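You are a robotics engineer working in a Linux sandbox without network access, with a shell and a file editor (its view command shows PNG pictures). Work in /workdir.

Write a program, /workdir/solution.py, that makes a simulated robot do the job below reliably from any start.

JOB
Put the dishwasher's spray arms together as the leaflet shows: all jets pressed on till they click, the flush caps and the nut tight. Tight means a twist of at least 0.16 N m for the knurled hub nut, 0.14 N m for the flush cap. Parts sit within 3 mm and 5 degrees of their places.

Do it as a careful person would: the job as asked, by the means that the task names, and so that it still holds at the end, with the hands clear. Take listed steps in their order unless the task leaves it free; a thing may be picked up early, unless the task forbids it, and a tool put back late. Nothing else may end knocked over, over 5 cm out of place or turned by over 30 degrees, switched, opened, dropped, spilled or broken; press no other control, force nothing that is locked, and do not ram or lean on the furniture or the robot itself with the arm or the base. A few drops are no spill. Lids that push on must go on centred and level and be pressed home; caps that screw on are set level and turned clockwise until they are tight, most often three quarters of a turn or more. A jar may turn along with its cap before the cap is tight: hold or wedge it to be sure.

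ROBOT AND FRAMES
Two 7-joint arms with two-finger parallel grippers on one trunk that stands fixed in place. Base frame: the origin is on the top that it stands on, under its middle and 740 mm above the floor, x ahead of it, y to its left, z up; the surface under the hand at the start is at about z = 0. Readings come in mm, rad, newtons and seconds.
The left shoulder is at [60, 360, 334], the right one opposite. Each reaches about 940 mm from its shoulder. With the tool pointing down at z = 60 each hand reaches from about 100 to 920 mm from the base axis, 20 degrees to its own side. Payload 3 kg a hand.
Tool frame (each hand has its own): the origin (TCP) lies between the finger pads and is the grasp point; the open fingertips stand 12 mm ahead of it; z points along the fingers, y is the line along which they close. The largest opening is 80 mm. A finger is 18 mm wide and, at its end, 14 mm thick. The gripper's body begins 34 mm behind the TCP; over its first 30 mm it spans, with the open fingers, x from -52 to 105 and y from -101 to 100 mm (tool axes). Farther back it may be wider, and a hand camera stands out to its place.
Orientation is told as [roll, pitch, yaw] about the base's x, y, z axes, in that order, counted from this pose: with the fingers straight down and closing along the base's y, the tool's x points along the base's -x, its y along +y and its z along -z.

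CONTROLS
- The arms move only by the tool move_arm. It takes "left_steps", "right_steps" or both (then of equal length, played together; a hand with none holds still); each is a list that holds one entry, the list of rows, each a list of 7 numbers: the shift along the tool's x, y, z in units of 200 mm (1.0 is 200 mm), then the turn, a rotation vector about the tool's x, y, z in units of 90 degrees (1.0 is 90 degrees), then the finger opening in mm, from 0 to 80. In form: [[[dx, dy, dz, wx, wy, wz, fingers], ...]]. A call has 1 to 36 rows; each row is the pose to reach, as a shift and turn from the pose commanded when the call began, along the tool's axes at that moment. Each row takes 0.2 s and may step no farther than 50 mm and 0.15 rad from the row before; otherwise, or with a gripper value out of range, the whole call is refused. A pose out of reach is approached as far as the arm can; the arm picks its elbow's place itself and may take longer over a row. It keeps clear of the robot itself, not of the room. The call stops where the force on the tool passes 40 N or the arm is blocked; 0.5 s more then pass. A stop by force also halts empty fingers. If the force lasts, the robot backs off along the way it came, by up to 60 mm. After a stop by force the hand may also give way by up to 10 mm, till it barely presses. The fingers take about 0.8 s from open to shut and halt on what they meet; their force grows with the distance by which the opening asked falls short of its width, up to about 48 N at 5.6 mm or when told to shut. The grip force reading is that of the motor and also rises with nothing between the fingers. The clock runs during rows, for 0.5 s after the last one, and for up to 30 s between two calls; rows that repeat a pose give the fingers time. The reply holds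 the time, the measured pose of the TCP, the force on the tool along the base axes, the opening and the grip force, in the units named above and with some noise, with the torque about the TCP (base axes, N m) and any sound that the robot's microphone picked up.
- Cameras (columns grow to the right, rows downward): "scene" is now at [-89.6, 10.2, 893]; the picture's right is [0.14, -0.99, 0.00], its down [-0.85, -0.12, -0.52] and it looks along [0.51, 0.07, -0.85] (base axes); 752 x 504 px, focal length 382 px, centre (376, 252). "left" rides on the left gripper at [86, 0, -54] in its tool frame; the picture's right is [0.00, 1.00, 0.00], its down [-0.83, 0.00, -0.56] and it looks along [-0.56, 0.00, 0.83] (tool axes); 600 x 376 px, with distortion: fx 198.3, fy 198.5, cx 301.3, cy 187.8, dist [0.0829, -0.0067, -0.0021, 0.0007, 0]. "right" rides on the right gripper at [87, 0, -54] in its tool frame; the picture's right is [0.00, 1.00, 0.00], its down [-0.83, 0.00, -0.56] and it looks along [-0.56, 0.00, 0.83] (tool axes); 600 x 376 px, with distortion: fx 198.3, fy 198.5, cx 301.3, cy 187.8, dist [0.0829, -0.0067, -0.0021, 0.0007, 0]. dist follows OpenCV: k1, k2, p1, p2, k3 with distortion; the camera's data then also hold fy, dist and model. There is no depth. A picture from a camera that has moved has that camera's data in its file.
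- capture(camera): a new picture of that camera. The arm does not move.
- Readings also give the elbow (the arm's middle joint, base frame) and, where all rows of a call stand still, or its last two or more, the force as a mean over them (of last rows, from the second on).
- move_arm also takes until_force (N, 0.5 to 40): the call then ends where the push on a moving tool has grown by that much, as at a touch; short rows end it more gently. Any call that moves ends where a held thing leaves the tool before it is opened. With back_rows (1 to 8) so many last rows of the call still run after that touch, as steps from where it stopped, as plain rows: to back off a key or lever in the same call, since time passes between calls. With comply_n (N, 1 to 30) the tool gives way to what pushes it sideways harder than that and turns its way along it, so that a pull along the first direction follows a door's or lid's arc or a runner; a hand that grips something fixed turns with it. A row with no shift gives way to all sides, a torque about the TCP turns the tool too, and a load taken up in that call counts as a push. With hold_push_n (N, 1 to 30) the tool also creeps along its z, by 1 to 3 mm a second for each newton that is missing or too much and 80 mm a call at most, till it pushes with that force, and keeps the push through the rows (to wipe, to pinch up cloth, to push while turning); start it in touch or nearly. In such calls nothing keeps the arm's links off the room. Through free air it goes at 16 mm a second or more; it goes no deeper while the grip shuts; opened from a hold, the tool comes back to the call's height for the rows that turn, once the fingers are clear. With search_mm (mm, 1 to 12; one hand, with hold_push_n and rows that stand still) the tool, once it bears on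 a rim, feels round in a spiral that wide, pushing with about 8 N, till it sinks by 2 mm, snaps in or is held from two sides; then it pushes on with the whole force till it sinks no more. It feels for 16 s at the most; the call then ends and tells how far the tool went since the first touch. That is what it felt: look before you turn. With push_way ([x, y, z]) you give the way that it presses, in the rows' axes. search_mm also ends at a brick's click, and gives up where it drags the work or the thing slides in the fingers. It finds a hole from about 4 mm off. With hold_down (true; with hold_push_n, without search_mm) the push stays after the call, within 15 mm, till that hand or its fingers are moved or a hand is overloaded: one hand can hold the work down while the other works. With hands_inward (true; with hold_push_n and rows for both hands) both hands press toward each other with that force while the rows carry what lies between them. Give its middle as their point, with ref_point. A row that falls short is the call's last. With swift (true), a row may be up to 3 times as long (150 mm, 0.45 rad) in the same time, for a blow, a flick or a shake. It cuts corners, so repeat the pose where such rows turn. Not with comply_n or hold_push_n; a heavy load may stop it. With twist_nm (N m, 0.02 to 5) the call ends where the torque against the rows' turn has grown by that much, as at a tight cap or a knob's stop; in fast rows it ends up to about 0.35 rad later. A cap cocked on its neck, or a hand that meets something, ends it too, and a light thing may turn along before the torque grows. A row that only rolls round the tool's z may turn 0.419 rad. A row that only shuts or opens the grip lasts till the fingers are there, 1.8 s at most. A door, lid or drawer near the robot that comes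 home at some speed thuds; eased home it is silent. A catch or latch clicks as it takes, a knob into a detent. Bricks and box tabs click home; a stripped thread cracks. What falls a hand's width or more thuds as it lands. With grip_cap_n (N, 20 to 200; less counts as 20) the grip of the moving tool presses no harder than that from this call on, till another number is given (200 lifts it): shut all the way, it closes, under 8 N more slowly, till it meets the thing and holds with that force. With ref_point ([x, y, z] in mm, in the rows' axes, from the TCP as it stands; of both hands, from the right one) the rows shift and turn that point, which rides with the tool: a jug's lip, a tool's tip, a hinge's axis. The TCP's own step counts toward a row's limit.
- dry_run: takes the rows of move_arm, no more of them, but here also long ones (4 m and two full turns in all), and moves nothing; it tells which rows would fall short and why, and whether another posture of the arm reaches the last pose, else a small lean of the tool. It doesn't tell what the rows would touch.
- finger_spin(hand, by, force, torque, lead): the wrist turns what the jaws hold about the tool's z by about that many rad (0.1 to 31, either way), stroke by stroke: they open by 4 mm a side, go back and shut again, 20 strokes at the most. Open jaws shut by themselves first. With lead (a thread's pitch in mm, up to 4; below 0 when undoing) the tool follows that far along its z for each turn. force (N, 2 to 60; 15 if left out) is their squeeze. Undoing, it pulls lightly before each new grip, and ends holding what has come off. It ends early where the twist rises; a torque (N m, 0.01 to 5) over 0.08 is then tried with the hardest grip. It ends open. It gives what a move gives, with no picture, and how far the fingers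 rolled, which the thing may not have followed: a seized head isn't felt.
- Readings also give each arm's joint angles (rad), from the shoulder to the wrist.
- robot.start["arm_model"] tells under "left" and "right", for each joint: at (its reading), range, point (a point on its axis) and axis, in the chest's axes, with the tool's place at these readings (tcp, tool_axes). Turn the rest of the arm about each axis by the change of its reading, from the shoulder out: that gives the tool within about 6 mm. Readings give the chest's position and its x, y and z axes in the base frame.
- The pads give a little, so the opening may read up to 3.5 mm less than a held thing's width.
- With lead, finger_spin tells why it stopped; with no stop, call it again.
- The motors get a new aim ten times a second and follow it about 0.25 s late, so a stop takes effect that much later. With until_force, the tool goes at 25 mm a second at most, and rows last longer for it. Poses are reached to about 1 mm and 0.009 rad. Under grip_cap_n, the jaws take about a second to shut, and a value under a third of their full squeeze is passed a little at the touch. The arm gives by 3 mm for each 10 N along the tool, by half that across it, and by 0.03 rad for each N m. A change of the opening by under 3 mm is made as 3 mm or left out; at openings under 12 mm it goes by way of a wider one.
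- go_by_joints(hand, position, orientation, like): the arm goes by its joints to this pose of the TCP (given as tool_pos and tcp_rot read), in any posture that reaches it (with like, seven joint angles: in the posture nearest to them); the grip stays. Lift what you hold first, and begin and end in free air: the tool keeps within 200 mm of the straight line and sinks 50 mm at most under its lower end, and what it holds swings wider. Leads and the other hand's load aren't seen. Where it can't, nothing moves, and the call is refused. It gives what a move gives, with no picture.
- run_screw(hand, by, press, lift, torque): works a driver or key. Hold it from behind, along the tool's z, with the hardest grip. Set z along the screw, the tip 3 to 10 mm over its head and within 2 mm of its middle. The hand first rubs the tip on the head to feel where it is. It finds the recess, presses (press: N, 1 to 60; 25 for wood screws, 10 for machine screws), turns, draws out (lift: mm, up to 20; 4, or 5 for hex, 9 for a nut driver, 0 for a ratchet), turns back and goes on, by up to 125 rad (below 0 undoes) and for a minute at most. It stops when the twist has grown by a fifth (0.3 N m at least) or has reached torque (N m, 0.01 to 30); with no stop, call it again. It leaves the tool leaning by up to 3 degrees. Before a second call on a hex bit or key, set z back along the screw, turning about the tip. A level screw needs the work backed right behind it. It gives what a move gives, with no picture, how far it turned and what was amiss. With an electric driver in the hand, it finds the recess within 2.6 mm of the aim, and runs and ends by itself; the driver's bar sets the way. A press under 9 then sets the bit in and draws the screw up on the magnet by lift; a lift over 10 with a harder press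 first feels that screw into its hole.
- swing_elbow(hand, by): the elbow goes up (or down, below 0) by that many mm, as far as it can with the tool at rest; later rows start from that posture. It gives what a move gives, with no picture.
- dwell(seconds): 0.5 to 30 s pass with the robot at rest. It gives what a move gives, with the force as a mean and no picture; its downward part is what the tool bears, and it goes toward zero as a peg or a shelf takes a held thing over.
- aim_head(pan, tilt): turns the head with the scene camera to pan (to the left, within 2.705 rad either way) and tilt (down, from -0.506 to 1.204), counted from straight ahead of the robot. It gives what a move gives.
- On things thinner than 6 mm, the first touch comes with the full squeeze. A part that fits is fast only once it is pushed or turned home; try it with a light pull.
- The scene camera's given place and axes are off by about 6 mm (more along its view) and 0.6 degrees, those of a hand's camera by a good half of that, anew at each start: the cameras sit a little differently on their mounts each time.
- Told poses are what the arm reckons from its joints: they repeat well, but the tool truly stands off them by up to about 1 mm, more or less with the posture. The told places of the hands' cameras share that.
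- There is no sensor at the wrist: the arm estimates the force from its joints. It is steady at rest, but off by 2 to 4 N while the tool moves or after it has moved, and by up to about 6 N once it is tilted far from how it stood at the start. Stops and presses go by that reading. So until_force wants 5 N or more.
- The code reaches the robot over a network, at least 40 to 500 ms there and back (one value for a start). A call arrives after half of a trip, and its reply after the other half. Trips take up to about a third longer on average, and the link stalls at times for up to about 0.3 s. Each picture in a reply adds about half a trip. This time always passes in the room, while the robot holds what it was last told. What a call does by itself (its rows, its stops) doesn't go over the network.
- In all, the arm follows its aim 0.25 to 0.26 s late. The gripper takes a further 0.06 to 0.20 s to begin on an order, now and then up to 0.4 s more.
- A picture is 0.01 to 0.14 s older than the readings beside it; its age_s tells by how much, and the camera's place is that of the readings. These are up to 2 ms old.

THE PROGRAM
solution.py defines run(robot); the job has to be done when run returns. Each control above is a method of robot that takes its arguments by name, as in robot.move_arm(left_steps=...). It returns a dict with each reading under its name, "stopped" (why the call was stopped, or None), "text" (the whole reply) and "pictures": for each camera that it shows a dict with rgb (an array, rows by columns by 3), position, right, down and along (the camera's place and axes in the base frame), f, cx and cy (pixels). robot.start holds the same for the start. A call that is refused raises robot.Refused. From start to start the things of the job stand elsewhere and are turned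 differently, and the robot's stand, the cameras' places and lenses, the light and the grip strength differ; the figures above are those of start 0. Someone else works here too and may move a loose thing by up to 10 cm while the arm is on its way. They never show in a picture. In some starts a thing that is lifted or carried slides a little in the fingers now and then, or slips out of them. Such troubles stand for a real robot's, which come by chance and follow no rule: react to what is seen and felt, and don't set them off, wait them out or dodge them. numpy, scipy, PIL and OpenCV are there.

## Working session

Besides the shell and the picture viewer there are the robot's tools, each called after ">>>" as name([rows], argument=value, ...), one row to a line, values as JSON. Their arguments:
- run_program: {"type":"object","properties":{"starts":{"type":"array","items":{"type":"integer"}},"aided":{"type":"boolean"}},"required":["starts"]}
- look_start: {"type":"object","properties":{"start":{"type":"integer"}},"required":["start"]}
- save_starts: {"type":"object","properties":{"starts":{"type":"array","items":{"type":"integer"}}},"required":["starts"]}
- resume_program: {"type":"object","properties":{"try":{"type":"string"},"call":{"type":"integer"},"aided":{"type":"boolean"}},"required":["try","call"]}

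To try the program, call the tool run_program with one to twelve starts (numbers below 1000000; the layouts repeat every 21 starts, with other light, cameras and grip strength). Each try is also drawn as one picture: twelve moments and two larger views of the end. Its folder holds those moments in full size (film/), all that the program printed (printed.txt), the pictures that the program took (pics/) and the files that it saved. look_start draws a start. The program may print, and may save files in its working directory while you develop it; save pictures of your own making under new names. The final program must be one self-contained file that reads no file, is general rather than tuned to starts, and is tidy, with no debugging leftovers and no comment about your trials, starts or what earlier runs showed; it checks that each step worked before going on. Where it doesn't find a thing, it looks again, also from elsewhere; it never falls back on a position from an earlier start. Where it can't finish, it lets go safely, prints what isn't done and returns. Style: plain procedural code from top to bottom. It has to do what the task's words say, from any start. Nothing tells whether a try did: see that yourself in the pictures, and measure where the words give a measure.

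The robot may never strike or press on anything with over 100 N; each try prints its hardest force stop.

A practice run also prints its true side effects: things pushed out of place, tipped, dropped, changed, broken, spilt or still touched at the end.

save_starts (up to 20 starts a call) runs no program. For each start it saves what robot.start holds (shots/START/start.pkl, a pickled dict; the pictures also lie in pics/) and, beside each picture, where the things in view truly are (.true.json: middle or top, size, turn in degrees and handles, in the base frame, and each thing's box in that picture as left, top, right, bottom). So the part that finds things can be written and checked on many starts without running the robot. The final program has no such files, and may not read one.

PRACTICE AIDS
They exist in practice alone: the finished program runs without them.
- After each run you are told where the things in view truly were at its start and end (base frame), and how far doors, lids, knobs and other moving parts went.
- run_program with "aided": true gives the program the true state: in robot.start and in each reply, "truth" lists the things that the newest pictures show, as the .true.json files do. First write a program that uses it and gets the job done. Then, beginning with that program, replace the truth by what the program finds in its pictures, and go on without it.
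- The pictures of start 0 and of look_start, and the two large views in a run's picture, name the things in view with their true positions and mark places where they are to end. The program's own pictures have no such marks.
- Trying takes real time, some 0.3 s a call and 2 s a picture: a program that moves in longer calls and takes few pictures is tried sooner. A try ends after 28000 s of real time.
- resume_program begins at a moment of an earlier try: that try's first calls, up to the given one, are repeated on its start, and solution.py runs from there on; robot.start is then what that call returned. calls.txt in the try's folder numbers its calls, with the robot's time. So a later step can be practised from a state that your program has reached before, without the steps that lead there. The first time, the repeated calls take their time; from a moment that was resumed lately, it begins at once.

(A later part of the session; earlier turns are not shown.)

```bash
cd /workdir && cp -r src src_v36 && ls && cat build.sh && wc -l src/*.py && cat src/10_base.py src/15_parts.py
```

```text
build.sh
cal0_left6.npy
cal0_left9.npy
cal0_right6.npy
cal0_right9.npy
cases.py
core.py
drop_exp.py
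ev.sh
geo1.py
geo2.py
geo3.py
inject.py
ld.py
leaf.py
leafpos.py
lib0.py
mkres.py
mont.py
motion0.py
pics
pr.sh
runs
shots
solution.py
src
src_v14
src_v19
src_v21
src_v23
src_v32
src_v34
src_v36
start0
stray.py
sub.py
t1.py
t10.py
t11.py
t12.py
t13.py
t14.py
t15.py
t16.py
t17.py
t18.py
t19.py
t2.py
t3.py
t4.py
t5.py
t6.py
t7.py
t8.py
t9.py
v
#!/bin/bash
cd /workdir; cat src/10_base.py src/15_parts.py src/17_fallen.py src/20_motion.py src/30_handling.py src/35_recover.py src/40_steps.py > core.py
if [ "$1" = final ]; then cp core.py solution.py; else cat core.py src/90_debug.py $1 > solution.py; fi
python3 -m pyflakes solution.py 2>/dev/null; python3 -c "import ast;ast.parse(open('/workdir/solution.py').read())"; wc -l solution.py
  319 src/10_base.py
   99 src/15_parts.py
  105 src/17_fallen.py
  153 src/20_motion.py
  353 src/30_handling.py
  117 src/35_recover.py
  230 src/40_steps.py
   87 src/90_debug.py
   50 src/dbg.py
   12 src/log.py
 1525 total
"""Assembles the dishwasher's spray arms in the order of the leaflet.

Lengths are in mm, angles in rad, places in the robot's base frame.
"""
import itertools

import cv2
import numpy as np
from scipy.ndimage import gaussian_filter1d, map_coordinates
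from scipy.optimize import differential_evolution, least_squares
from scipy.spatial.transform import Rotation

HANDS = ("left", "right")
SIDE = {"left": 1, "right": -1}
OTHER = {"left": "right", "right": "left"}
UP = np.array([0.0, 0.0, 1.0])
TOOL_DOWN = np.diag([-1.0, 1.0, -1.0])
LEVEL = np.zeros(3)
CROSSWISE = np.array([0.0, 0.0, np.pi / 2])
TIP, FINGER, WRIST, WRIST_LINK = 12.4, 14.0, 207.0, 88.0
SHOULDER = {"left": np.array([60.0, 360.0, 334.0]), "right": np.array([60.0, -360.0, 334.0])}
FOLDED, NEAREST, FARTHEST = 226.0, 155.0, 770.0
TRAVEL, HIGH, SLANT = 110.0, 220.0, 0.45

WASH_NIPPLES, NECKS, RINSE_NIPPLES = (-154, -112, -70, 70, 112, 154), (-208, 208), (-124, -72, 72, 124)
BAR_TOP, NIPPLE_TOP, NECK_TOP, RINSE_TOP, SPINDLE_TOP, STUD_TOP = 20.0, 27.5, 28.5, 48.0, 50.0, 68.0
RINSE_HEIGHT, NOZZLE, BORE = 23.5, 2.3, 2.8
SUPPORTS, TRAY_RIM = (0.0, 4.0, 12.0), 12.0

# rings: silhouette as (radius, height); holes: radius of the hole in its foot and in its top; tint: mix of log colours in which
# it is bright; tips: fingertip height over its foot when gripped; width: opening when gripped; sites: its places along the arm
DARK, BRIGHT = (-1 / 3,) * 3, (1 / 3,) * 3
RINSE_JET = {"rings": ((9, 0), (9, 11), (4.5, 17)), "holes": (5.7, NOZZLE), "tips": 4.5, "width": 16.8}
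PARTS = {
    "blue jet": {"rings": ((10.5, 0), (10.5, 11), (4.5, 17)), "holes": (5.7, NOZZLE), "tint": (-1, 0, 1), "tips": 4.5, "width": 19.7,
                 "sites": WASH_NIPPLES},
    "white jet": dict(RINSE_JET, tint=BRIGHT, sites=(-72, 72)),
    "red jet": dict(RINSE_JET, tint=(1, -1, 0), sites=(124, -124)),
    "flush cap": {"rings": ((15.7, 0), (15.7, 6), (14.7, 13), (13.7, 14)), "holes": (12, 0), "tint": DARK, "tips": 3.0, "width": 30.5,
                  "sites": NECKS},
    "hub seal": {"rings": ((17.6, 0), (17.6, 4)), "holes": (8.4, 8.4), "tint": DARK, "tips": 0.0, "width": 31.0, "sites": (0,)},
    "rinse arm": {"rings": ((20, 0), (20, 16)), "holes": (8, 8), "tint": DARK, "tips": 8.5, "width": 39.6, "sites": (0,)},
    "washer": {"rings": ((15, 0), (15, 4)), "holes": (8, 8), "tint": BRIGHT, "tips": 0.0, "width": 29.2, "sites": (0,)},
    "hub nut": {"rings": ((13, 0), (16.2, 6.5), (16.2, 14)), "holes": (4.2, 4.2), "tint": (0.5, 0.5, -1), "tips": 4.0, "width": 32.7,
                "sites": (0,)},
}
COLOURED = ("blue jet", "red jet", "hub nut")

state = {}


class Setback(Exception):
    """A step did not go as planned."""


# ---------------------------------------------------------------- geometry

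def unit(angle):
    return np.array([np.cos(angle), np.sin(angle), 0.0])


def at_height(point, z):
    return np.array([point[0], point[1], z], float)


def apart(a, b):
    return float(np.hypot(a[0] - b[0], a[1] - b[1]))


def wrap(angle, period=2 * np.pi):
    return (angle + period / 2) % period - period / 2


def attitude(yaw=0.0, pitch=0.0, roll=0.0):
    """The axes of a tool that is turned about itself by yaw, and then tilted about the base's x and y."""
    return Rotation.from_euler("zxy", [yaw, roll, pitch]).as_matrix() @ TOOL_DOWN


def angles_of(turn):
    """The yaw, pitch and roll of a tool that has made this turn from pointing straight down."""
    return turn.as_euler("zxy")[[0, 2, 1]]


def swivelled(angles, yaw):
    """The angles of a tool after a further turn about the vertical."""
    return angles_of(Rotation.from_euler("z", yaw) * Rotation.from_euler("zxy", np.array(angles)[[0, 2, 1]]))


def circle(radius, count):
    return radius * np.array([unit(2 * np.pi * k / count) for k in range(count)])


def normalised(vectors):
    return vectors / np.linalg.norm(vectors, axis=-1, keepdims=True)


def spokes(axes, count):
    """Unit vectors all round each of the axes."""
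    first = np.cross(axes, [0.48, 0.6, 0.64])
    return circle(1, count)[:, :2] @ normalised(np.stack([first, np.cross(axes, first)], -2))


def along_arm(arm, s, z=0.0):
    return at_height(arm, z) + s * unit(arm[2])


# ---------------------------------------------------------------- cameras

def camera(raw):
    return {"rgb": raw["rgb"].astype(np.float32), "seen": np.ones(raw["rgb"].shape[:2], np.float32),
            "at": np.array(raw["position"], float), "axes": np.array([raw["right"], raw["down"], raw["along"]], float),
            "lens": (raw["f"], raw.get("fy", raw["f"]), raw["cx"], raw["cy"]), "dist": raw.get("dist", np.zeros(5))}


def remounted(pic, mount):
    """The picture with its camera shifted (mm) and turned (mrad) along the camera's own axes."""
    return dict(pic, at=pic["at"] + mount[:3] @ pic["axes"], axes=Rotation.from_rotvec(mount[3:6] / 1000).as_matrix() @ pic["axes"])


def project(pic, points):
    local = (np.asarray(points, float) - pic["at"]) @ pic["axes"].T
    depth = np.maximum(local[..., 2], 1e-3)
    x, y = local[..., 0] / depth, local[..., 1] / depth
    r2 = np.minimum(x * x + y * y, 6.0)
    k1, k2, p1, p2, k3 = pic["dist"]
    gain = 1 + r2 * (k1 + r2 * (k2 + r2 * k3))
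    u = x * gain + 2 * p1 * x * y + p2 * (r2 + 2 * x * x)
    v = y * gain + p1 * (r2 + 2 * y * y) + 2 * p2 * x * y
    fx, fy, cx, cy = pic["lens"]
    return np.stack([fx * u + cx, fy * v + cy], -1)


def to_height(pic, points, z):
    """Slides points along their lines of sight to the height z."""
    sight = np.asarray(points, float) - pic["at"]
    return pic["at"] + sight * ((z - pic["at"][2]) / sight[..., 2:])


def hide_gripper(pic, pos, rot, width):
    """Marks the fingers and the gripper's body as not seen."""
    seen = pic["seen"]
    for side in (-1, 1):
        for sections in (((13, 10, -2, 15), (-9, 10, -2, 15)), ((-7, 10, 6, 16), (-36, 12, 14, 32))):
            corners = [[x, side * (width / 2 + y), z] for z, half, *ys in sections for x in (-half, half) for y in ys]
            hull = cv2.convexHull(project(pic, pos + np.array(corners) @ rot.T).round().astype(np.int32))
            cv2.fillConvexPoly(seen, hull, 0)
    seen[int(project(pic, pos + rot @ [0, 0, -28])[1]):] = 0


def sample(pic, image, points):
    """The image's values at points in space; NaN where they are not seen."""
    uv = project(pic, points)
    where = [uv[..., 1], uv[..., 0]]
    values = map_coordinates(image, where, order=1, mode="nearest")
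    return np.where(map_coordinates(pic["seen"], where, order=1) > 0.99, values, np.nan)


def top_view(pic, centre, z, half, step):
    """The picture redrawn on the level plane at z: colours, where it is seen, and each pixel's place."""
    x, y = (middle + np.arange(-reach, reach + step / 2, step) for middle, reach in zip(centre, np.broadcast_to(half, 2)))
    places = np.stack(np.broadcast_arrays(x[:, None], y[None, :], float(z)), -1)
    uv = project(pic, places).astype(np.float32)
    rgb = cv2.remap(pic["rgb"], uv, None, cv2.INTER_LINEAR, borderMode=cv2.BORDER_REPLICATE)
    return rgb, cv2.remap(pic["seen"], uv, None, cv2.INTER_LINEAR) > 0.99, places


def mean_over(image, zone):
    """The mean over that zone around every pixel."""
    return cv2.filter2D(image, -1, (zone / zone.sum()).astype(np.float32), borderType=cv2.BORDER_REPLICATE)


def ring_mean(image, step, inner, outer, sector=None):
    """The mean over a ring, or over one eighth of it, around every pixel."""
    ticks = np.arange(-int(outer / step + 1), int(outer / step + 1) + 1) * step
    x, y = np.meshgrid(ticks, ticks, indexing="ij")
    kernel = (np.hypot(x, y) >= inner) & (np.hypot(x, y) <= outer)
    if sector is not None:
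        kernel &= np.abs(wrap(np.arctan2(y, x) - sector * np.pi / 4)) <= np.pi / 7
    return mean_over(image, kernel)


def peaks(score, places, least, spacing, most=40):
    """The places and values of the score's local maxima, best first."""
    size = 2 * int(spacing) + 1
    rows, cols = np.nonzero((score >= cv2.dilate(score, np.ones((size, size), np.uint8))) & (score > least))
    order = np.argsort(-score[rows, cols])[:most]
    return [(places[rows[k], cols[k]].copy(), float(score[rows[k], cols[k]])) for k in order]


def centre_bore(pic, image, guess, radius):
    """The middle of a dark round bore near the guess, or None if there is no such bore."""
    rays = circle(1, 32)
    steps = np.arange(max(0.0, radius - 3), radius + 2.3, 0.05)
    centre = np.array(guess, float)
    for _ in range(3):
        profile = sample(pic, image, centre + rays[:, None] * steps[:, None])
        if np.isnan(profile[:, steps < radius + 1]).any():
            return None
        profile = np.nan_to_num(profile)
        dark, bright = np.median(profile[:, 0]), np.percentile(profile.max(1), 15)
        lit = profile > (dark + bright) / 2
        found = lit.any(1)
        if bright < 1.15 * dark + 4 or found.sum() < 26:
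            return None
        terms, edge = np.c_[rays[found, :2], np.ones(found.sum())], steps[lit.argmax(1)][found]
        fit = np.linalg.lstsq(terms, edge, rcond=None)[0]
        centre[:2] += fit[:2]
    round_enough = np.std(terms @ fit - edge) < 0.2 + 0.05 * radius
    return centre if round_enough and abs(fit[2] - radius) < 0.9 + 0.05 * radius else None


def dark_spots(pic, centre, z, half, radius):
    """The dark spots of about that radius on the plane at z, within half of the centre, clearest first."""
    step = max(0.6, radius / 5)
    rgb, seen, places = top_view(pic, centre, z, np.add(half, radius + 3), step)
    light = np.log(rgb.max(2) + 8)
    rim = np.min([ring_mean(light, step, radius + 0.3, radius + 2.2, k) for k in range(8)], axis=0)
    score = (rim - ring_mean(light, step, 0, 0.65 * radius)) * seen
    return [place for place, _ in peaks(score, places, 0.1, 2 * radius / step)]


def find_bores(pic, centre, z, half, radius):
    """Those of the dark spots that are round bores of just that radius."""
    image = pic["rgb"].max(2)
    bores = [centre_bore(pic, image, spot, radius) for spot in dark_spots(pic, centre, z, half, radius)]
    return [bore for bore in bores if bore is not None]


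def outline(pic, foot, rings, image, reach):
    """Fits the silhouette of an upright round part, given as (radius, height) rings over its foot.

    The part is bright in the image. Returns the fitted foot, the share of the outline that was
    found, and by how much its radius is greater than given.
    """
    rays = circle(1, 72)
    foot, share, swell = np.array(foot, float), 0.0, 0.0
    for width in (reach, max(1.5, reach / 2), 1.3):
        top = foot[2] + max(h for _, h in rings)
        rims = np.array([to_height(pic, foot + h * UP + (r + swell) * rays, top) for r, h in rings])
        rim = rims[np.argmax(np.sum(rims * rays, -1), 0), np.arange(len(rays))]
        steps = np.arange(-width - 1, width + 1.01, 0.1)
        profile = sample(pic, image, rim[:, None] + rays[:, None] * steps[:, None])
        slope = -gaussian_filter1d(np.nan_to_num(profile), 4, axis=1, order=1, mode="nearest")[:, 10:-10] * 10
        best = slope.argmax(1)
        good = ~np.isnan(profile).any(1) & (slope.max(1) > 0.04) & (best > 0) & (best < slope.shape[1] - 1)
        if good.sum() < 10:
            return foot, 0.0, swell
        terms, edge = np.c_[rays[good, :2], np.ones(good.sum())], steps[10:-10][best[good]]
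        fit = least_squares(lambda p: np.r_[terms @ p - edge, 0.6 * p[2]], np.zeros(3), loss="soft_l1", f_scale=0.15)
        foot[:2] += fit.x[:2]
        share, swell = np.sum(np.abs(fit.fun[:-1]) < 0.7) / len(rays), swell + fit.x[2]
    return foot, share, swell


def match_row(pic, marks, guess, reach, stretch=0.015):
    """Finds a bar by its bores. marks are (distance along the bar, height, radius).

    Returns its pose (x, y, heading) and the pairs of mark and seen place, or None.
    """
    length = max(abs(s) for s, _, _ in marks)
    half = np.minimum(reach + length * (abs(unit(guess[2])[:2]) + 0.1), 270)
    found = {kind: find_bores(pic, guess, kind[0], half, kind[1]) for kind in {mark[1:] for mark in marks}}
    pairs = [(k, bore) for k, mark in enumerate(marks) for bore in found[mark[1:]]
             if apart(bore, along_arm(guess, mark[0])) < reach + 0.5 * abs(mark[0]) * min(1, reach / 100)]
    index = np.array([k for k, _ in pairs], int)
    s = np.array([marks[k][0] for k in index], float)
    seen = np.array([complex(bore[0], bore[1]) for _, bore in pairs])
    best, best_rank = None, None
    for i, j in itertools.combinations(range(len(pairs)), 2):
        if s[i] == s[j]:
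            continue
        axis = (seen[j] - seen[i]) / (s[j] - s[i])
        middle = seen[i] - s[i] * axis
        shift = abs(middle - complex(guess[0], guess[1]))
        if abs(abs(axis) - 1) > stretch + 0.8 / abs(s[j] - s[i]) or abs(wrap(np.angle(axis) - guess[2])) > np.pi / 2 or shift > reach:
            continue
        fits = np.abs(middle + s * axis - seen) < 1.2 + 25 * stretch
        rank = (len(set(index[fits])), -shift)
        if best is None or rank > best_rank:
            best, best_rank = fits, rank
    if best is None or best_rank[0] < 3:
        return None
    axis = np.sum((s[best] - s[best].mean()) * seen[best])
    axis /= abs(axis)
    middle = np.mean(seen[best] - s[best] * axis)
    pose = np.array([middle.real, middle.imag, guess[2] + wrap(np.angle(axis) - guess[2])])
    return pose, [(marks[k], bore) for (k, bore), fit in zip(pairs, best) if fit]


def spot_wash_arm(pic):
    """The rough pose of the wash arm, a dark tapered bar with a darker hub, in a picture of the whole table."""
    rgb, seen, places = top_view(pic, (450, 0), 15, (300, 500), 4)
    light = np.log(rgb.mean(2) + 8)
    light[~seen] = np.percentile(light[seen], 70)
    x, y = np.meshgrid(*[np.arange(-240, 241, 4)] * 2, indexing="ij")
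    best, pose = -1.0, None
    for heading in np.radians(np.arange(30, 151, 3)):
        s, t = abs(x * np.cos(heading) + y * np.sin(heading)), abs(y * np.cos(heading) - x * np.sin(heading))
        zone = (s < 238) & (t < 62) & ((s > 25) | (t < 42))
        shade = np.where(np.hypot(s, t) < 42, -1.6, -1.0 * ((s < 228) & (t < 33 - s / 17)))
        shade = (shade - shade[zone].mean()) * zone
        spread = np.maximum(mean_over(light ** 2, zone) - mean_over(light, zone) ** 2, 0) + 0.01
        score = cv2.filter2D(light, -1, shade / zone.sum()) / np.sqrt(spread * np.mean(shade[zone] ** 2))
        if score.max() > best:
            best, pose = score.max(), np.r_[places[np.unravel_index(score.argmax(), score.shape)][:2], heading]
    return pose


def solve_mount(views, arm):
    """The camera's offset on its mount that best explains several views of the wash arm's bores."""
    def misfit(p):
        errors = [p[:3] / 60, p[3:6] / 100, p[9:] / 15]
        for pic, pairs in views:
            model = [along_arm(p[6:9], s, z + p[9]) for (s, z, _), _ in pairs]
            errors.append((project(remounted(pic, p), model) - project(pic, [bore for _, bore in pairs])).ravel())
        return np.concatenate(errors)

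    fit = least_squares(misfit, np.r_[np.zeros(6), arm, 0.0], loss="soft_l1", f_scale=0.3, x_scale=[1] * 8 + [0.01, 1])
    return fit.x[:6], fit.x[6:9], fit.x[9], np.percentile(np.abs(fit.fun[7:]), 85)


# ---------------------------------------------------------------- finding parts

def tinted(rgb, kind):
    """An image in which parts of that kind stand out bright."""
    return np.log(rgb + 8) @ np.array(PARTS[kind]["tint"], np.float32)


def size_of(kind):
    """A part's radius and height."""
    return np.max(PARTS[kind]["rings"], axis=0)


def extent(kind, lengthwise):
    """How far a part reaches from its middle in a direction that has that share along its axis."""
    height = size_of(kind)[1]
    return np.max([(h - height / 2) * lengthwise + r * np.sqrt(1.0001 - lengthwise ** 2) for r, h in PARTS[kind]["rings"]], 0)


def colours(pic, points):
    """The smoothed colours at those of the points that are seen."""
    smooth = cv2.blur(pic["rgb"], (3, 3))
    found = np.array([sample(pic, smooth[..., k], points) for k in range(3)]).T
    return found[~np.isnan(found[:, 0])]


def greyish(colour):
    return np.ptp(np.log(np.median(colour, 0) + 8)) < 0.35


def jet_kind(pic, nozzle):
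    """Which jet has its nozzle there, by the colour of its cone's near side; None if it is no jet."""
    facing = np.arctan2(*(pic["at"] - nozzle)[1::-1])
    cone = colours(pic, nozzle - 4 * UP + 6.5 * np.array([unit(facing + turn) for turn in np.linspace(-1.2, 1.2, 12)]))
    if len(cone) < 6:
        return None
    for kind in ("blue jet", "red jet"):
        if np.median(tinted(cone, kind)) > 0.4:
            return kind
    even = np.percentile(cone.mean(1), 10) > 0.5 * cone.mean(1).max()
    return "white jet" if even and greyish(cone) and np.median(cone) > 0.55 * np.median(pic["rgb"][:200]) else None


def fit_ring(pic, kind, foot, reach=4.0):
    return outline(pic, foot, PARTS[kind]["rings"], tinted(pic["rgb"], kind), reach)


def is_ring(pic, kind, foot, share, swell):
    """Whether a fitted outline has that kind's size and colour. A cap must also be told from the seal."""
    radius, height = size_of(kind)
    top = foot + height * UP
    zones = [colours(pic, top + points) for points in (circle(11, 24), circle(radius + 4, 24), circle(5, 24))]
    if share < 0.5 or not -2.5 < swell < 1.5 or min(map(len, zones)) < 10:
        return False
    face, around, middle = (tinted(zone, kind) for zone in zones)
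    contrast = np.median(face) - np.median(around)
    if kind == "flush cap":
        pierced = np.median(face) - np.percentile(middle, 8) > 0.15 * contrast
        if pierced or fit_ring(pic, "hub seal", top - 4 * UP)[1] > share:
            return False
    return contrast > 0.15 and greyish(zones[0]) != (kind == "hub nut")


def sight(pic, kind, centre, half, headings=(0.0, np.pi / 2), known=False):
    """The upright parts of a kind within half of the centre, taken to stand at its height, as (x, y, z, heading).

    A part that is known to be there is not told from other kinds again.
    """
    radius, height = size_of(kind)
    if kind == "rinse arm":
        marks = [(s, centre[2] + RINSE_HEIGHT, BORE) for s in RINSE_NIPPLES] + [(0, centre[2] + height, 8.0)]
        rows = [match_row(pic, marks, np.r_[centre[:2], heading], np.max(half), 0.04) for heading in headings]
        return [np.insert(row[0], 2, centre[2]) for row in rows if row]
    if "jet" in kind:
        nozzles = find_bores(pic, centre, centre[2] + height, half, NOZZLE)
        return [np.r_[nozzle - height * UP, 0.0] for nozzle in nozzles if known or jet_kind(pic, nozzle) == kind]
    rgb, seen, places = top_view(pic, centre, centre[2] + height, np.add(half, radius + 8), 1.5)
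    image = tinted(rgb, kind)
    face = [ring_mean(image, 1.5, PARTS[kind]["holes"][1] + 1.5, radius - 3, k) for k in range(8)]
    around = [ring_mean(image, 1.5, radius + 2, radius + 6, k) for k in range(8)]
    score = (np.min(face, 0) - np.median(around, 0)) * seen
    fits = [max((fit_ring(pic, kind, top - height * UP + nudge) for nudge in np.r_[[LEVEL], circle(5, 4)]), key=lambda fit: fit[1])
            for top, _ in peaks(score, places, 0.08, radius / 1.5, 6)]
    return [np.r_[fit[0], 0.0] for fit in fits if (fit[1] > 0.5 if known else is_ring(pic, kind, *fit))]


def triangulate(kind, sightings):
    """The foot of a part seen as (picture, spot) from several places, and by how much the lines of sight miss it."""
    height = size_of(kind)[1]
    terms, sides = [], []
    for pic, spot in sightings:
        ray = spot[:3] + height * UP - pic["at"]
        slope, weight = ray[:2] / ray[2], 150 / np.linalg.norm(ray)
        terms.append(weight * np.c_[np.eye(2), -slope])
        sides.append(weight * (spot[:2] - slope * spot[2]))
    terms, sides = np.concatenate(terms), np.concatenate(sides)
    foot = np.linalg.lstsq(terms, sides, rcond=None)[0]
    return foot, np.abs(terms @ foot - sides).max()
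```

```bash
cd /workdir && cat src/17_fallen.py src/20_motion.py
```

```text
# ---------------------------------------------------------------- finding parts that lie any way up

def lumpiness(pic, kind, centre, z, half):
    """How much each place on the plane at z looks like a lone lump of that kind's size and tint; NaN where it is not seen well."""
    radius, step = np.hypot(*size_of(kind) * [1, 0.3]), 1.5
    rgb, seen, places = top_view(pic, centre, z, half, step)
    image = cv2.GaussianBlur(tinted(rgb, kind), (0, 0), 0.6)
    slope = np.gradient(image, axis=0) + 1j * np.gradient(image, axis=1)
    bend = (slope / (np.abs(slope) + 0.06)) ** 2
    curved = []
    for inner, outer in ((radius - 9, radius + 1), (radius + 5, radius + 12)):
        edges, real, imag = (ring_mean(layer, step, inner, outer) for layer in (np.abs(bend), bend.real, bend.imag))
        curved.append(np.sqrt(np.maximum(edges - np.hypot(real, imag), 0)))
    face, around = ([ring_mean(image, step, radius + inner, radius + outer, k) for k in range(8)] for inner, outer in ((-6, -2), (2, 7)))
    score = curved[0] - 0.7 * curved[1] + 0.6 * np.tanh(np.sort(face, 0)[2] - np.median(around, 0))
    return np.where(seen & (np.linalg.norm(places - pic["at"], axis=-1) < 1.8 * (pic["at"][2] - z)), score, np.nan), places


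def lumps(pics, kind, centre, half, heights):
    """The places at those heights where the pictures agree on such a lump, with their scores, best first."""
    found = []
    for z in heights:
        scores, places = zip(*(lumpiness(pic, kind, centre, z, half) for pic in pics))
        score = np.nansum(scores, 0) / (np.isfinite(scores).sum(0) + 0.3)
        found += peaks(score.astype(np.float32), places[0], 0.1, 8)
    found.sort(key=lambda lump: -lump[1])
    return [(place, score) for k, (place, score) in enumerate(found) if all(apart(place, better) > 12 for better, _ in found[:k])]


def edges_along(pic, tint, kind, middles, axes):
    """For each pose, how much of its outline has an edge just inside it, right on it, and just outside it."""
    rays, flat = spokes(middles - pic["at"], 32), circle(1, 32)
    reach = np.min(extent(kind, np.sum(rays * axes[:, None], -1))[:, None] / np.maximum(flat @ flat.T, 0.01), -1)
    profile = [sample(pic, tint, middles[:, None] + rays * (reach + beyond)[..., None]) for beyond in (-2.1, -0.7, 0.7, 2.1)]
    return np.tanh(np.abs(np.nan_to_num(np.diff(profile, axis=0))) / 0.15).mean(-1)


def likeness(pic, tint, light, kind, middles, axes):
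    """How well each pose explains a picture: by sharp edges along the outline, and a dark hole in a plain face at the near end."""
    radius, height = size_of(kind)
    ahead = normalised(middles - pic["at"])
    score = [-0.35, 1, -0.35] @ edges_along(pic, tint, kind, middles, axes)
    for end, hole in zip((-1, 1), PARTS[kind]["holes"]):
        radii = np.arange(abs(hole - 1.3), radius - 2.5 if end > 0 and "jet" not in kind else hole + 2, 2.6)
        profile = sample(pic, light, (middles + end * height / 2 * axes)[:, None] + radii[:, None, None, None] * spokes(axes, 12))
        steps = np.tanh(np.nan_to_num(np.diff(profile, axis=0)) / 0.3)
        face = min(hole, 6) / 10 * (steps[0].mean(-1) - 0.4) + 0.4 * np.sum(0.15 - np.abs(steps[1:]).mean(-1), 0)
        score += np.clip(-2 * end * np.sum(ahead * axes, 1), 0, 1) * face
    return score


def floor_under(places):
    """The height of the table under each place, or that of the wash arm's bar."""
    s, t = (abs((places - state["arm"]) @ unit(state["arm"][2] + turn)) for turn in (0, np.pi / 2))
    return BAR_TOP * ((s < 228) & (t < 14))


def fit_pose(pics, kind, guess):
    """The middle of a part near the guess and its axis from foot to top, or None if the pictures show no such part."""
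    def poses(p):
        return p[:3].T, np.stack([np.sin(p[4]) * np.cos(p[3]), np.sin(p[4]) * np.sin(p[3]), np.cos(p[4])], -1)

    def cost(p):
        middles, axes = poses(p)
        sunk = floor_under(middles) - (middles[:, 2] - extent(kind, -axes[:, 2]))
        return 0.1 * np.maximum(sunk - 1.5, 0) - np.mean([likeness(*view, kind, middles, axes) for view in views], 0)

    sign = -1 if kind == "hub seal" else 1
    views = [(pic, *(cv2.GaussianBlur(image, (0, 0), 0.7) for image in (tinted(pic["rgb"], kind), sign * np.log(pic["rgb"].max(2) + 8))))
             for pic in pics]
    bounds = [*zip(guess - [6, 6, 11], guess + [6, 6, 10]), (-np.pi, np.pi), (0, np.pi)]
    fit = differential_evolution(cost, bounds, strategy="rand1bin", maxiter=100, popsize=40, tol=0.003, mutation=(0.3, 0.8),
                                 recombination=0.9, seed=0, polish=False, updating="deferred", vectorized=True)
    middle, axis = poses(fit.x)
    outlined = np.mean([edges_along(pic, tint, kind, middle[None], axis[None])[1] for pic, tint, _ in views])
    body = np.concatenate([colours(pic, middle + circle(0.6 * size_of(kind)[0], 12)) for pic in pics])
    bottom = middle[2] - extent(kind, -axis[2])
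    faint = 0.33 if kind == "white jet" and bottom < 7 else 0.49
    if outlined < (faint if PARTS[kind]["tint"] == BRIGHT else 0.7) or fit.fun > -0.28 or bottom > 30 or len(body) < 12:
        return None
    if PARTS[kind]["tint"] == DARK and np.median(body) > 0.5 * np.median(pics[0]["rgb"][:200]):
        return None
    if abs(axis[2]) > 0.9:
        axis = np.sign(axis[2]) * UP
    hue = max(COLOURED, key=lambda name: np.median(tinted(body, name)))
    if (hue == kind and not greyish(body)) if kind in COLOURED else greyish(body):
        return middle, axis * (np.sign(axis[2]) if size_of(kind)[1] < 6 else 1)
    return None


def spot_rinse_arm(pic, centre):
    """The middle of the rinse arm's row of nipples and the way it runs, at any tilt; None unless all four bores are seen."""
    spots = [spot for spot in dark_spots(pic, centre, 45, 200, BORE) if not is_fitted(spot, pic)][:20]
    rays = [spot - pic["at"] for spot in sorted(spots, key=lambda spot: spot[0])]
    least, pose = 0.4, None
    for four in itertools.combinations([np.cross(np.eye(3), normalised(ray)) for ray in rays], 4):
        terms = np.concatenate([np.kron([1, s / 100], across) for across, s in zip(four, RINSE_NIPPLES)])
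        fit = np.linalg.svd(terms)[2][-1]
        fit *= np.copysign(100 / np.linalg.norm(fit[3:]), -fit[2])
        miss = np.abs(terms @ fit).max()
        if miss < least and 18 < pic["at"][2] + fit[2] < 80 and abs(fit[5]) < 45:
            least, pose = miss, (pic["at"] + fit[:3], fit[3:] / 100)
    return pose


# ---------------------------------------------------------------- moving

def tool(hand):
    """The hand's measured place and its angles (yaw, pitch, roll)."""
    reply = state["reply"]
    return np.array(reply[hand + "_tool_pos"]), angles_of(Rotation.from_euler("xyz", reply[hand + "_tcp_rot"]))


def opening(hand):
    return state["reply"][hand + "_gripper_width"]


def lean(hand, place, roll=0.0, least=0.0):
    """The least pitch that keeps the wrist so far from the shoulder that the elbow stays short of its stop."""
    for pitch in np.arange(least, 0.6, 0.02):
        back = -attitude(0, pitch, roll)[:, 2]
        wrist = place + WRIST * back - SHOULDER[hand]
        if np.hypot(wrist @ back, np.linalg.norm(np.cross(wrist, back)) - WRIST_LINK) > FOLDED:
            break
    return pitch


def upright(hand, place, yaw=0.0):
    """The angles in which the hand travels over a place."""
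    load = state[hand]["load"]
    return np.array([yaw, max(lean(hand, place), load["tilt"][1] if load else 0.0), 0.0])


def send(robot, rows, **options):
    """Plays, for each hand named, rows of (shift, turn) in its tool's axes at the opening last asked for."""
    steps = {hand + "_steps": [[np.r_[np.divide(shift, 200), np.divide(turn, np.pi / 2), state[hand]["width"]].tolist()
                                for shift, turn in rows[hand]]] for hand in rows}
    state["reply"] = robot.move_arm(**steps, **options)
    for hand in rows:
        load = state[hand]["load"]
        if load and opening(hand) < 0.6 * load["width"]:
            state[hand]["load"], state["last seen"][load["kind"]] = None, tool(hand)[0]
            state["astray"].add(load["kind"])
            raise Setback(f"the {load['kind']} slipped out of the fingers")
    return state["reply"]


def fingers(robot, hand, width, **options):
    state[hand]["width"] = width
    send(robot, {hand: [(LEVEL, LEVEL)]}, **options)


def sink(robot, depths):
    """Moves each hand named straight down by its depth, in one row."""
    return send(robot, {hand: [(attitude(*tool(hand)[1]).T @ (-depth * UP), LEVEL)] for hand, depth in depths.items()})


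def twist(robot, hand, angle, lead=0.0, **options):
    """Turns the tool clockwise about its own axis while it follows a thread of that lead."""
    count = int(abs(angle) / 0.41) + 1
    turns = [angle * k / count * UP for k in range(1, count + 1)]
    return send(robot, {hand: [(turn * lead / (2 * np.pi), turn) for turn in turns]}, **options)


def glide(robot, hand, stops, stride, **options):
    """Moves in straight lines through poses (place, angles), in rows no longer than the stride."""
    poses = [tool(hand)]
    for place, angles in stops:
        start, turned = poses[-1]
        count = int(max(np.linalg.norm(place - start) / stride, np.abs(angles - turned).sum() / 0.14)) + 1
        poses += [(start + (place - start) * k / count, turned + (angles - turned) * k / count) for k in range(1, count + 1)]
    for first in range(1, len(poses), 34):
        here, axes = tool(hand)[0], attitude(*tool(hand)[1])
        rows = [(axes.T @ (p - here), Rotation.from_matrix(axes.T @ attitude(*a)).as_rotvec()) for p, a in poses[first:first + 34]]
        if send(robot, {hand: rows}, **options)["stopped"]:
            break


def go(robot, hand, place, angles, by_way_of=()):
    glide(robot, hand, [*by_way_of, (place, angles)], 42.0)
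    if not state["reply"]["stopped"] and 6 < np.linalg.norm(tool(hand)[0] - place) and tool(hand)[0][2] > TRAVEL - 20:
        glide(robot, hand, [(place, angles)], 20.0)
    if state["reply"]["stopped"] or np.linalg.norm(tool(hand)[0] - place) > 6:
        raise Setback(f"the {hand} hand did not get to {np.round(place)}: {state['reply']['stopped'] or 'out of reach'}")


def lift(robot, hand):
    """Rises to the travel height, and turns no more than it must till the fingers are clear."""
    place, (yaw, pitch, roll) = tool(hand)
    if place[2] < TRAVEL - 20:
        clear, top = at_height(place, max(place[2] + 15, 55)), at_height(place, TRAVEL)
        go(robot, hand, top, upright(hand, top), [(clear, np.array([yaw, max(pitch, lean(hand, clear)), roll]))])


def untwist(robot, hand, most):
    """Brings an upper arm that is rolled by more than that back to the plain elbow-up posture, high over the table."""
    joints = state["reply"][hand + "_joint angles"]
    if abs(joints[2]) > most:
        place = at_height(tool(hand)[0], HIGH)
        go(robot, hand, place, upright(hand, place))
        plain = [wrap(joints[0] + joints[2]), joints[1] * np.cos(joints[2]), 0, joints[3], 0, 0.6, joints[6] + joints[4]]
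        try:
            state["reply"] = robot.go_by_joints(hand=hand, position=place.tolist(), orientation=state["reply"][hand + "_tcp_rot"],
                                                like=list(map(float, plain)))
        except robot.Refused:
            state["reply"] = robot.swing_elbow(hand=hand, by=300)


def travel(robot, hand, place, yaw=0.0):
    """Goes to a place at or over the travel height, with the elbow up."""
    lift(robot, hand)
    angles = upright(hand, place, yaw)
    if np.linalg.norm(tool(hand)[0] - place) > 3 or np.abs(tool(hand)[1] - angles).max() > 0.03:
        untwist(robot, hand, 1.3)
        if abs(state["reply"][hand + "_joint angles"][2]) > 0.8:
            state["reply"] = robot.swing_elbow(hand=hand, by=300)
        start, turned = tool(hand)
        shares = np.linspace(0, 1, int(apart(start, place) / 120) + 2)[1:-1]
        way = [(start + (place - start) * share, turned[0] + (yaw - turned[0]) * share) for share in shares]
        go(robot, hand, place, angles, [(point, upright(hand, point, turn)) for point, turn in way])


def park(robot, hand):
    travel(robot, hand, np.array([385, (state["arm"][1] + state["table y"]) / 2 + 470 * SIDE[hand], HIGH]))
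    untwist(robot, hand, 0.6)


def settle(robot, hand, place, angles):
    """Corrects what the joints' friction has left over of a move to this pose."""
    for _ in range(4):
        if apart(tool(hand)[0], place) < 0.35 and abs(tool(hand)[0][2] - place[2]) < 1.0:
            break
        go(robot, hand, place, angles)


def lower(robot, hand, place, angles, slack=1.5, stride=4.5):
    """Lowers the tool gently toward a pose and tells how far above it the tool came to rest.

    A touch more than slack above the pose is tried again more slowly, since the force reading can mislead.
    """
    while True:
        before = tool(hand)[0][2]
        glide(robot, hand, [(place, angles)], stride, until_force=7)
        short = tool(hand)[0][2] - place[2]
        if short < slack or before - tool(hand)[0][2] < 1.0:
            return short
        stride = 2.0


def look(robot, hand):
    """A new picture of the hand's camera."""
    pic = remounted(camera(robot.capture(camera=hand)["pictures"][hand]), state[hand]["mount"])
    place, angles = tool(hand)
    pic["at"] -= state[hand]["rise"] * UP
    hide_gripper(pic, place, attitude(*angles), opening(hand))
    return pic
```

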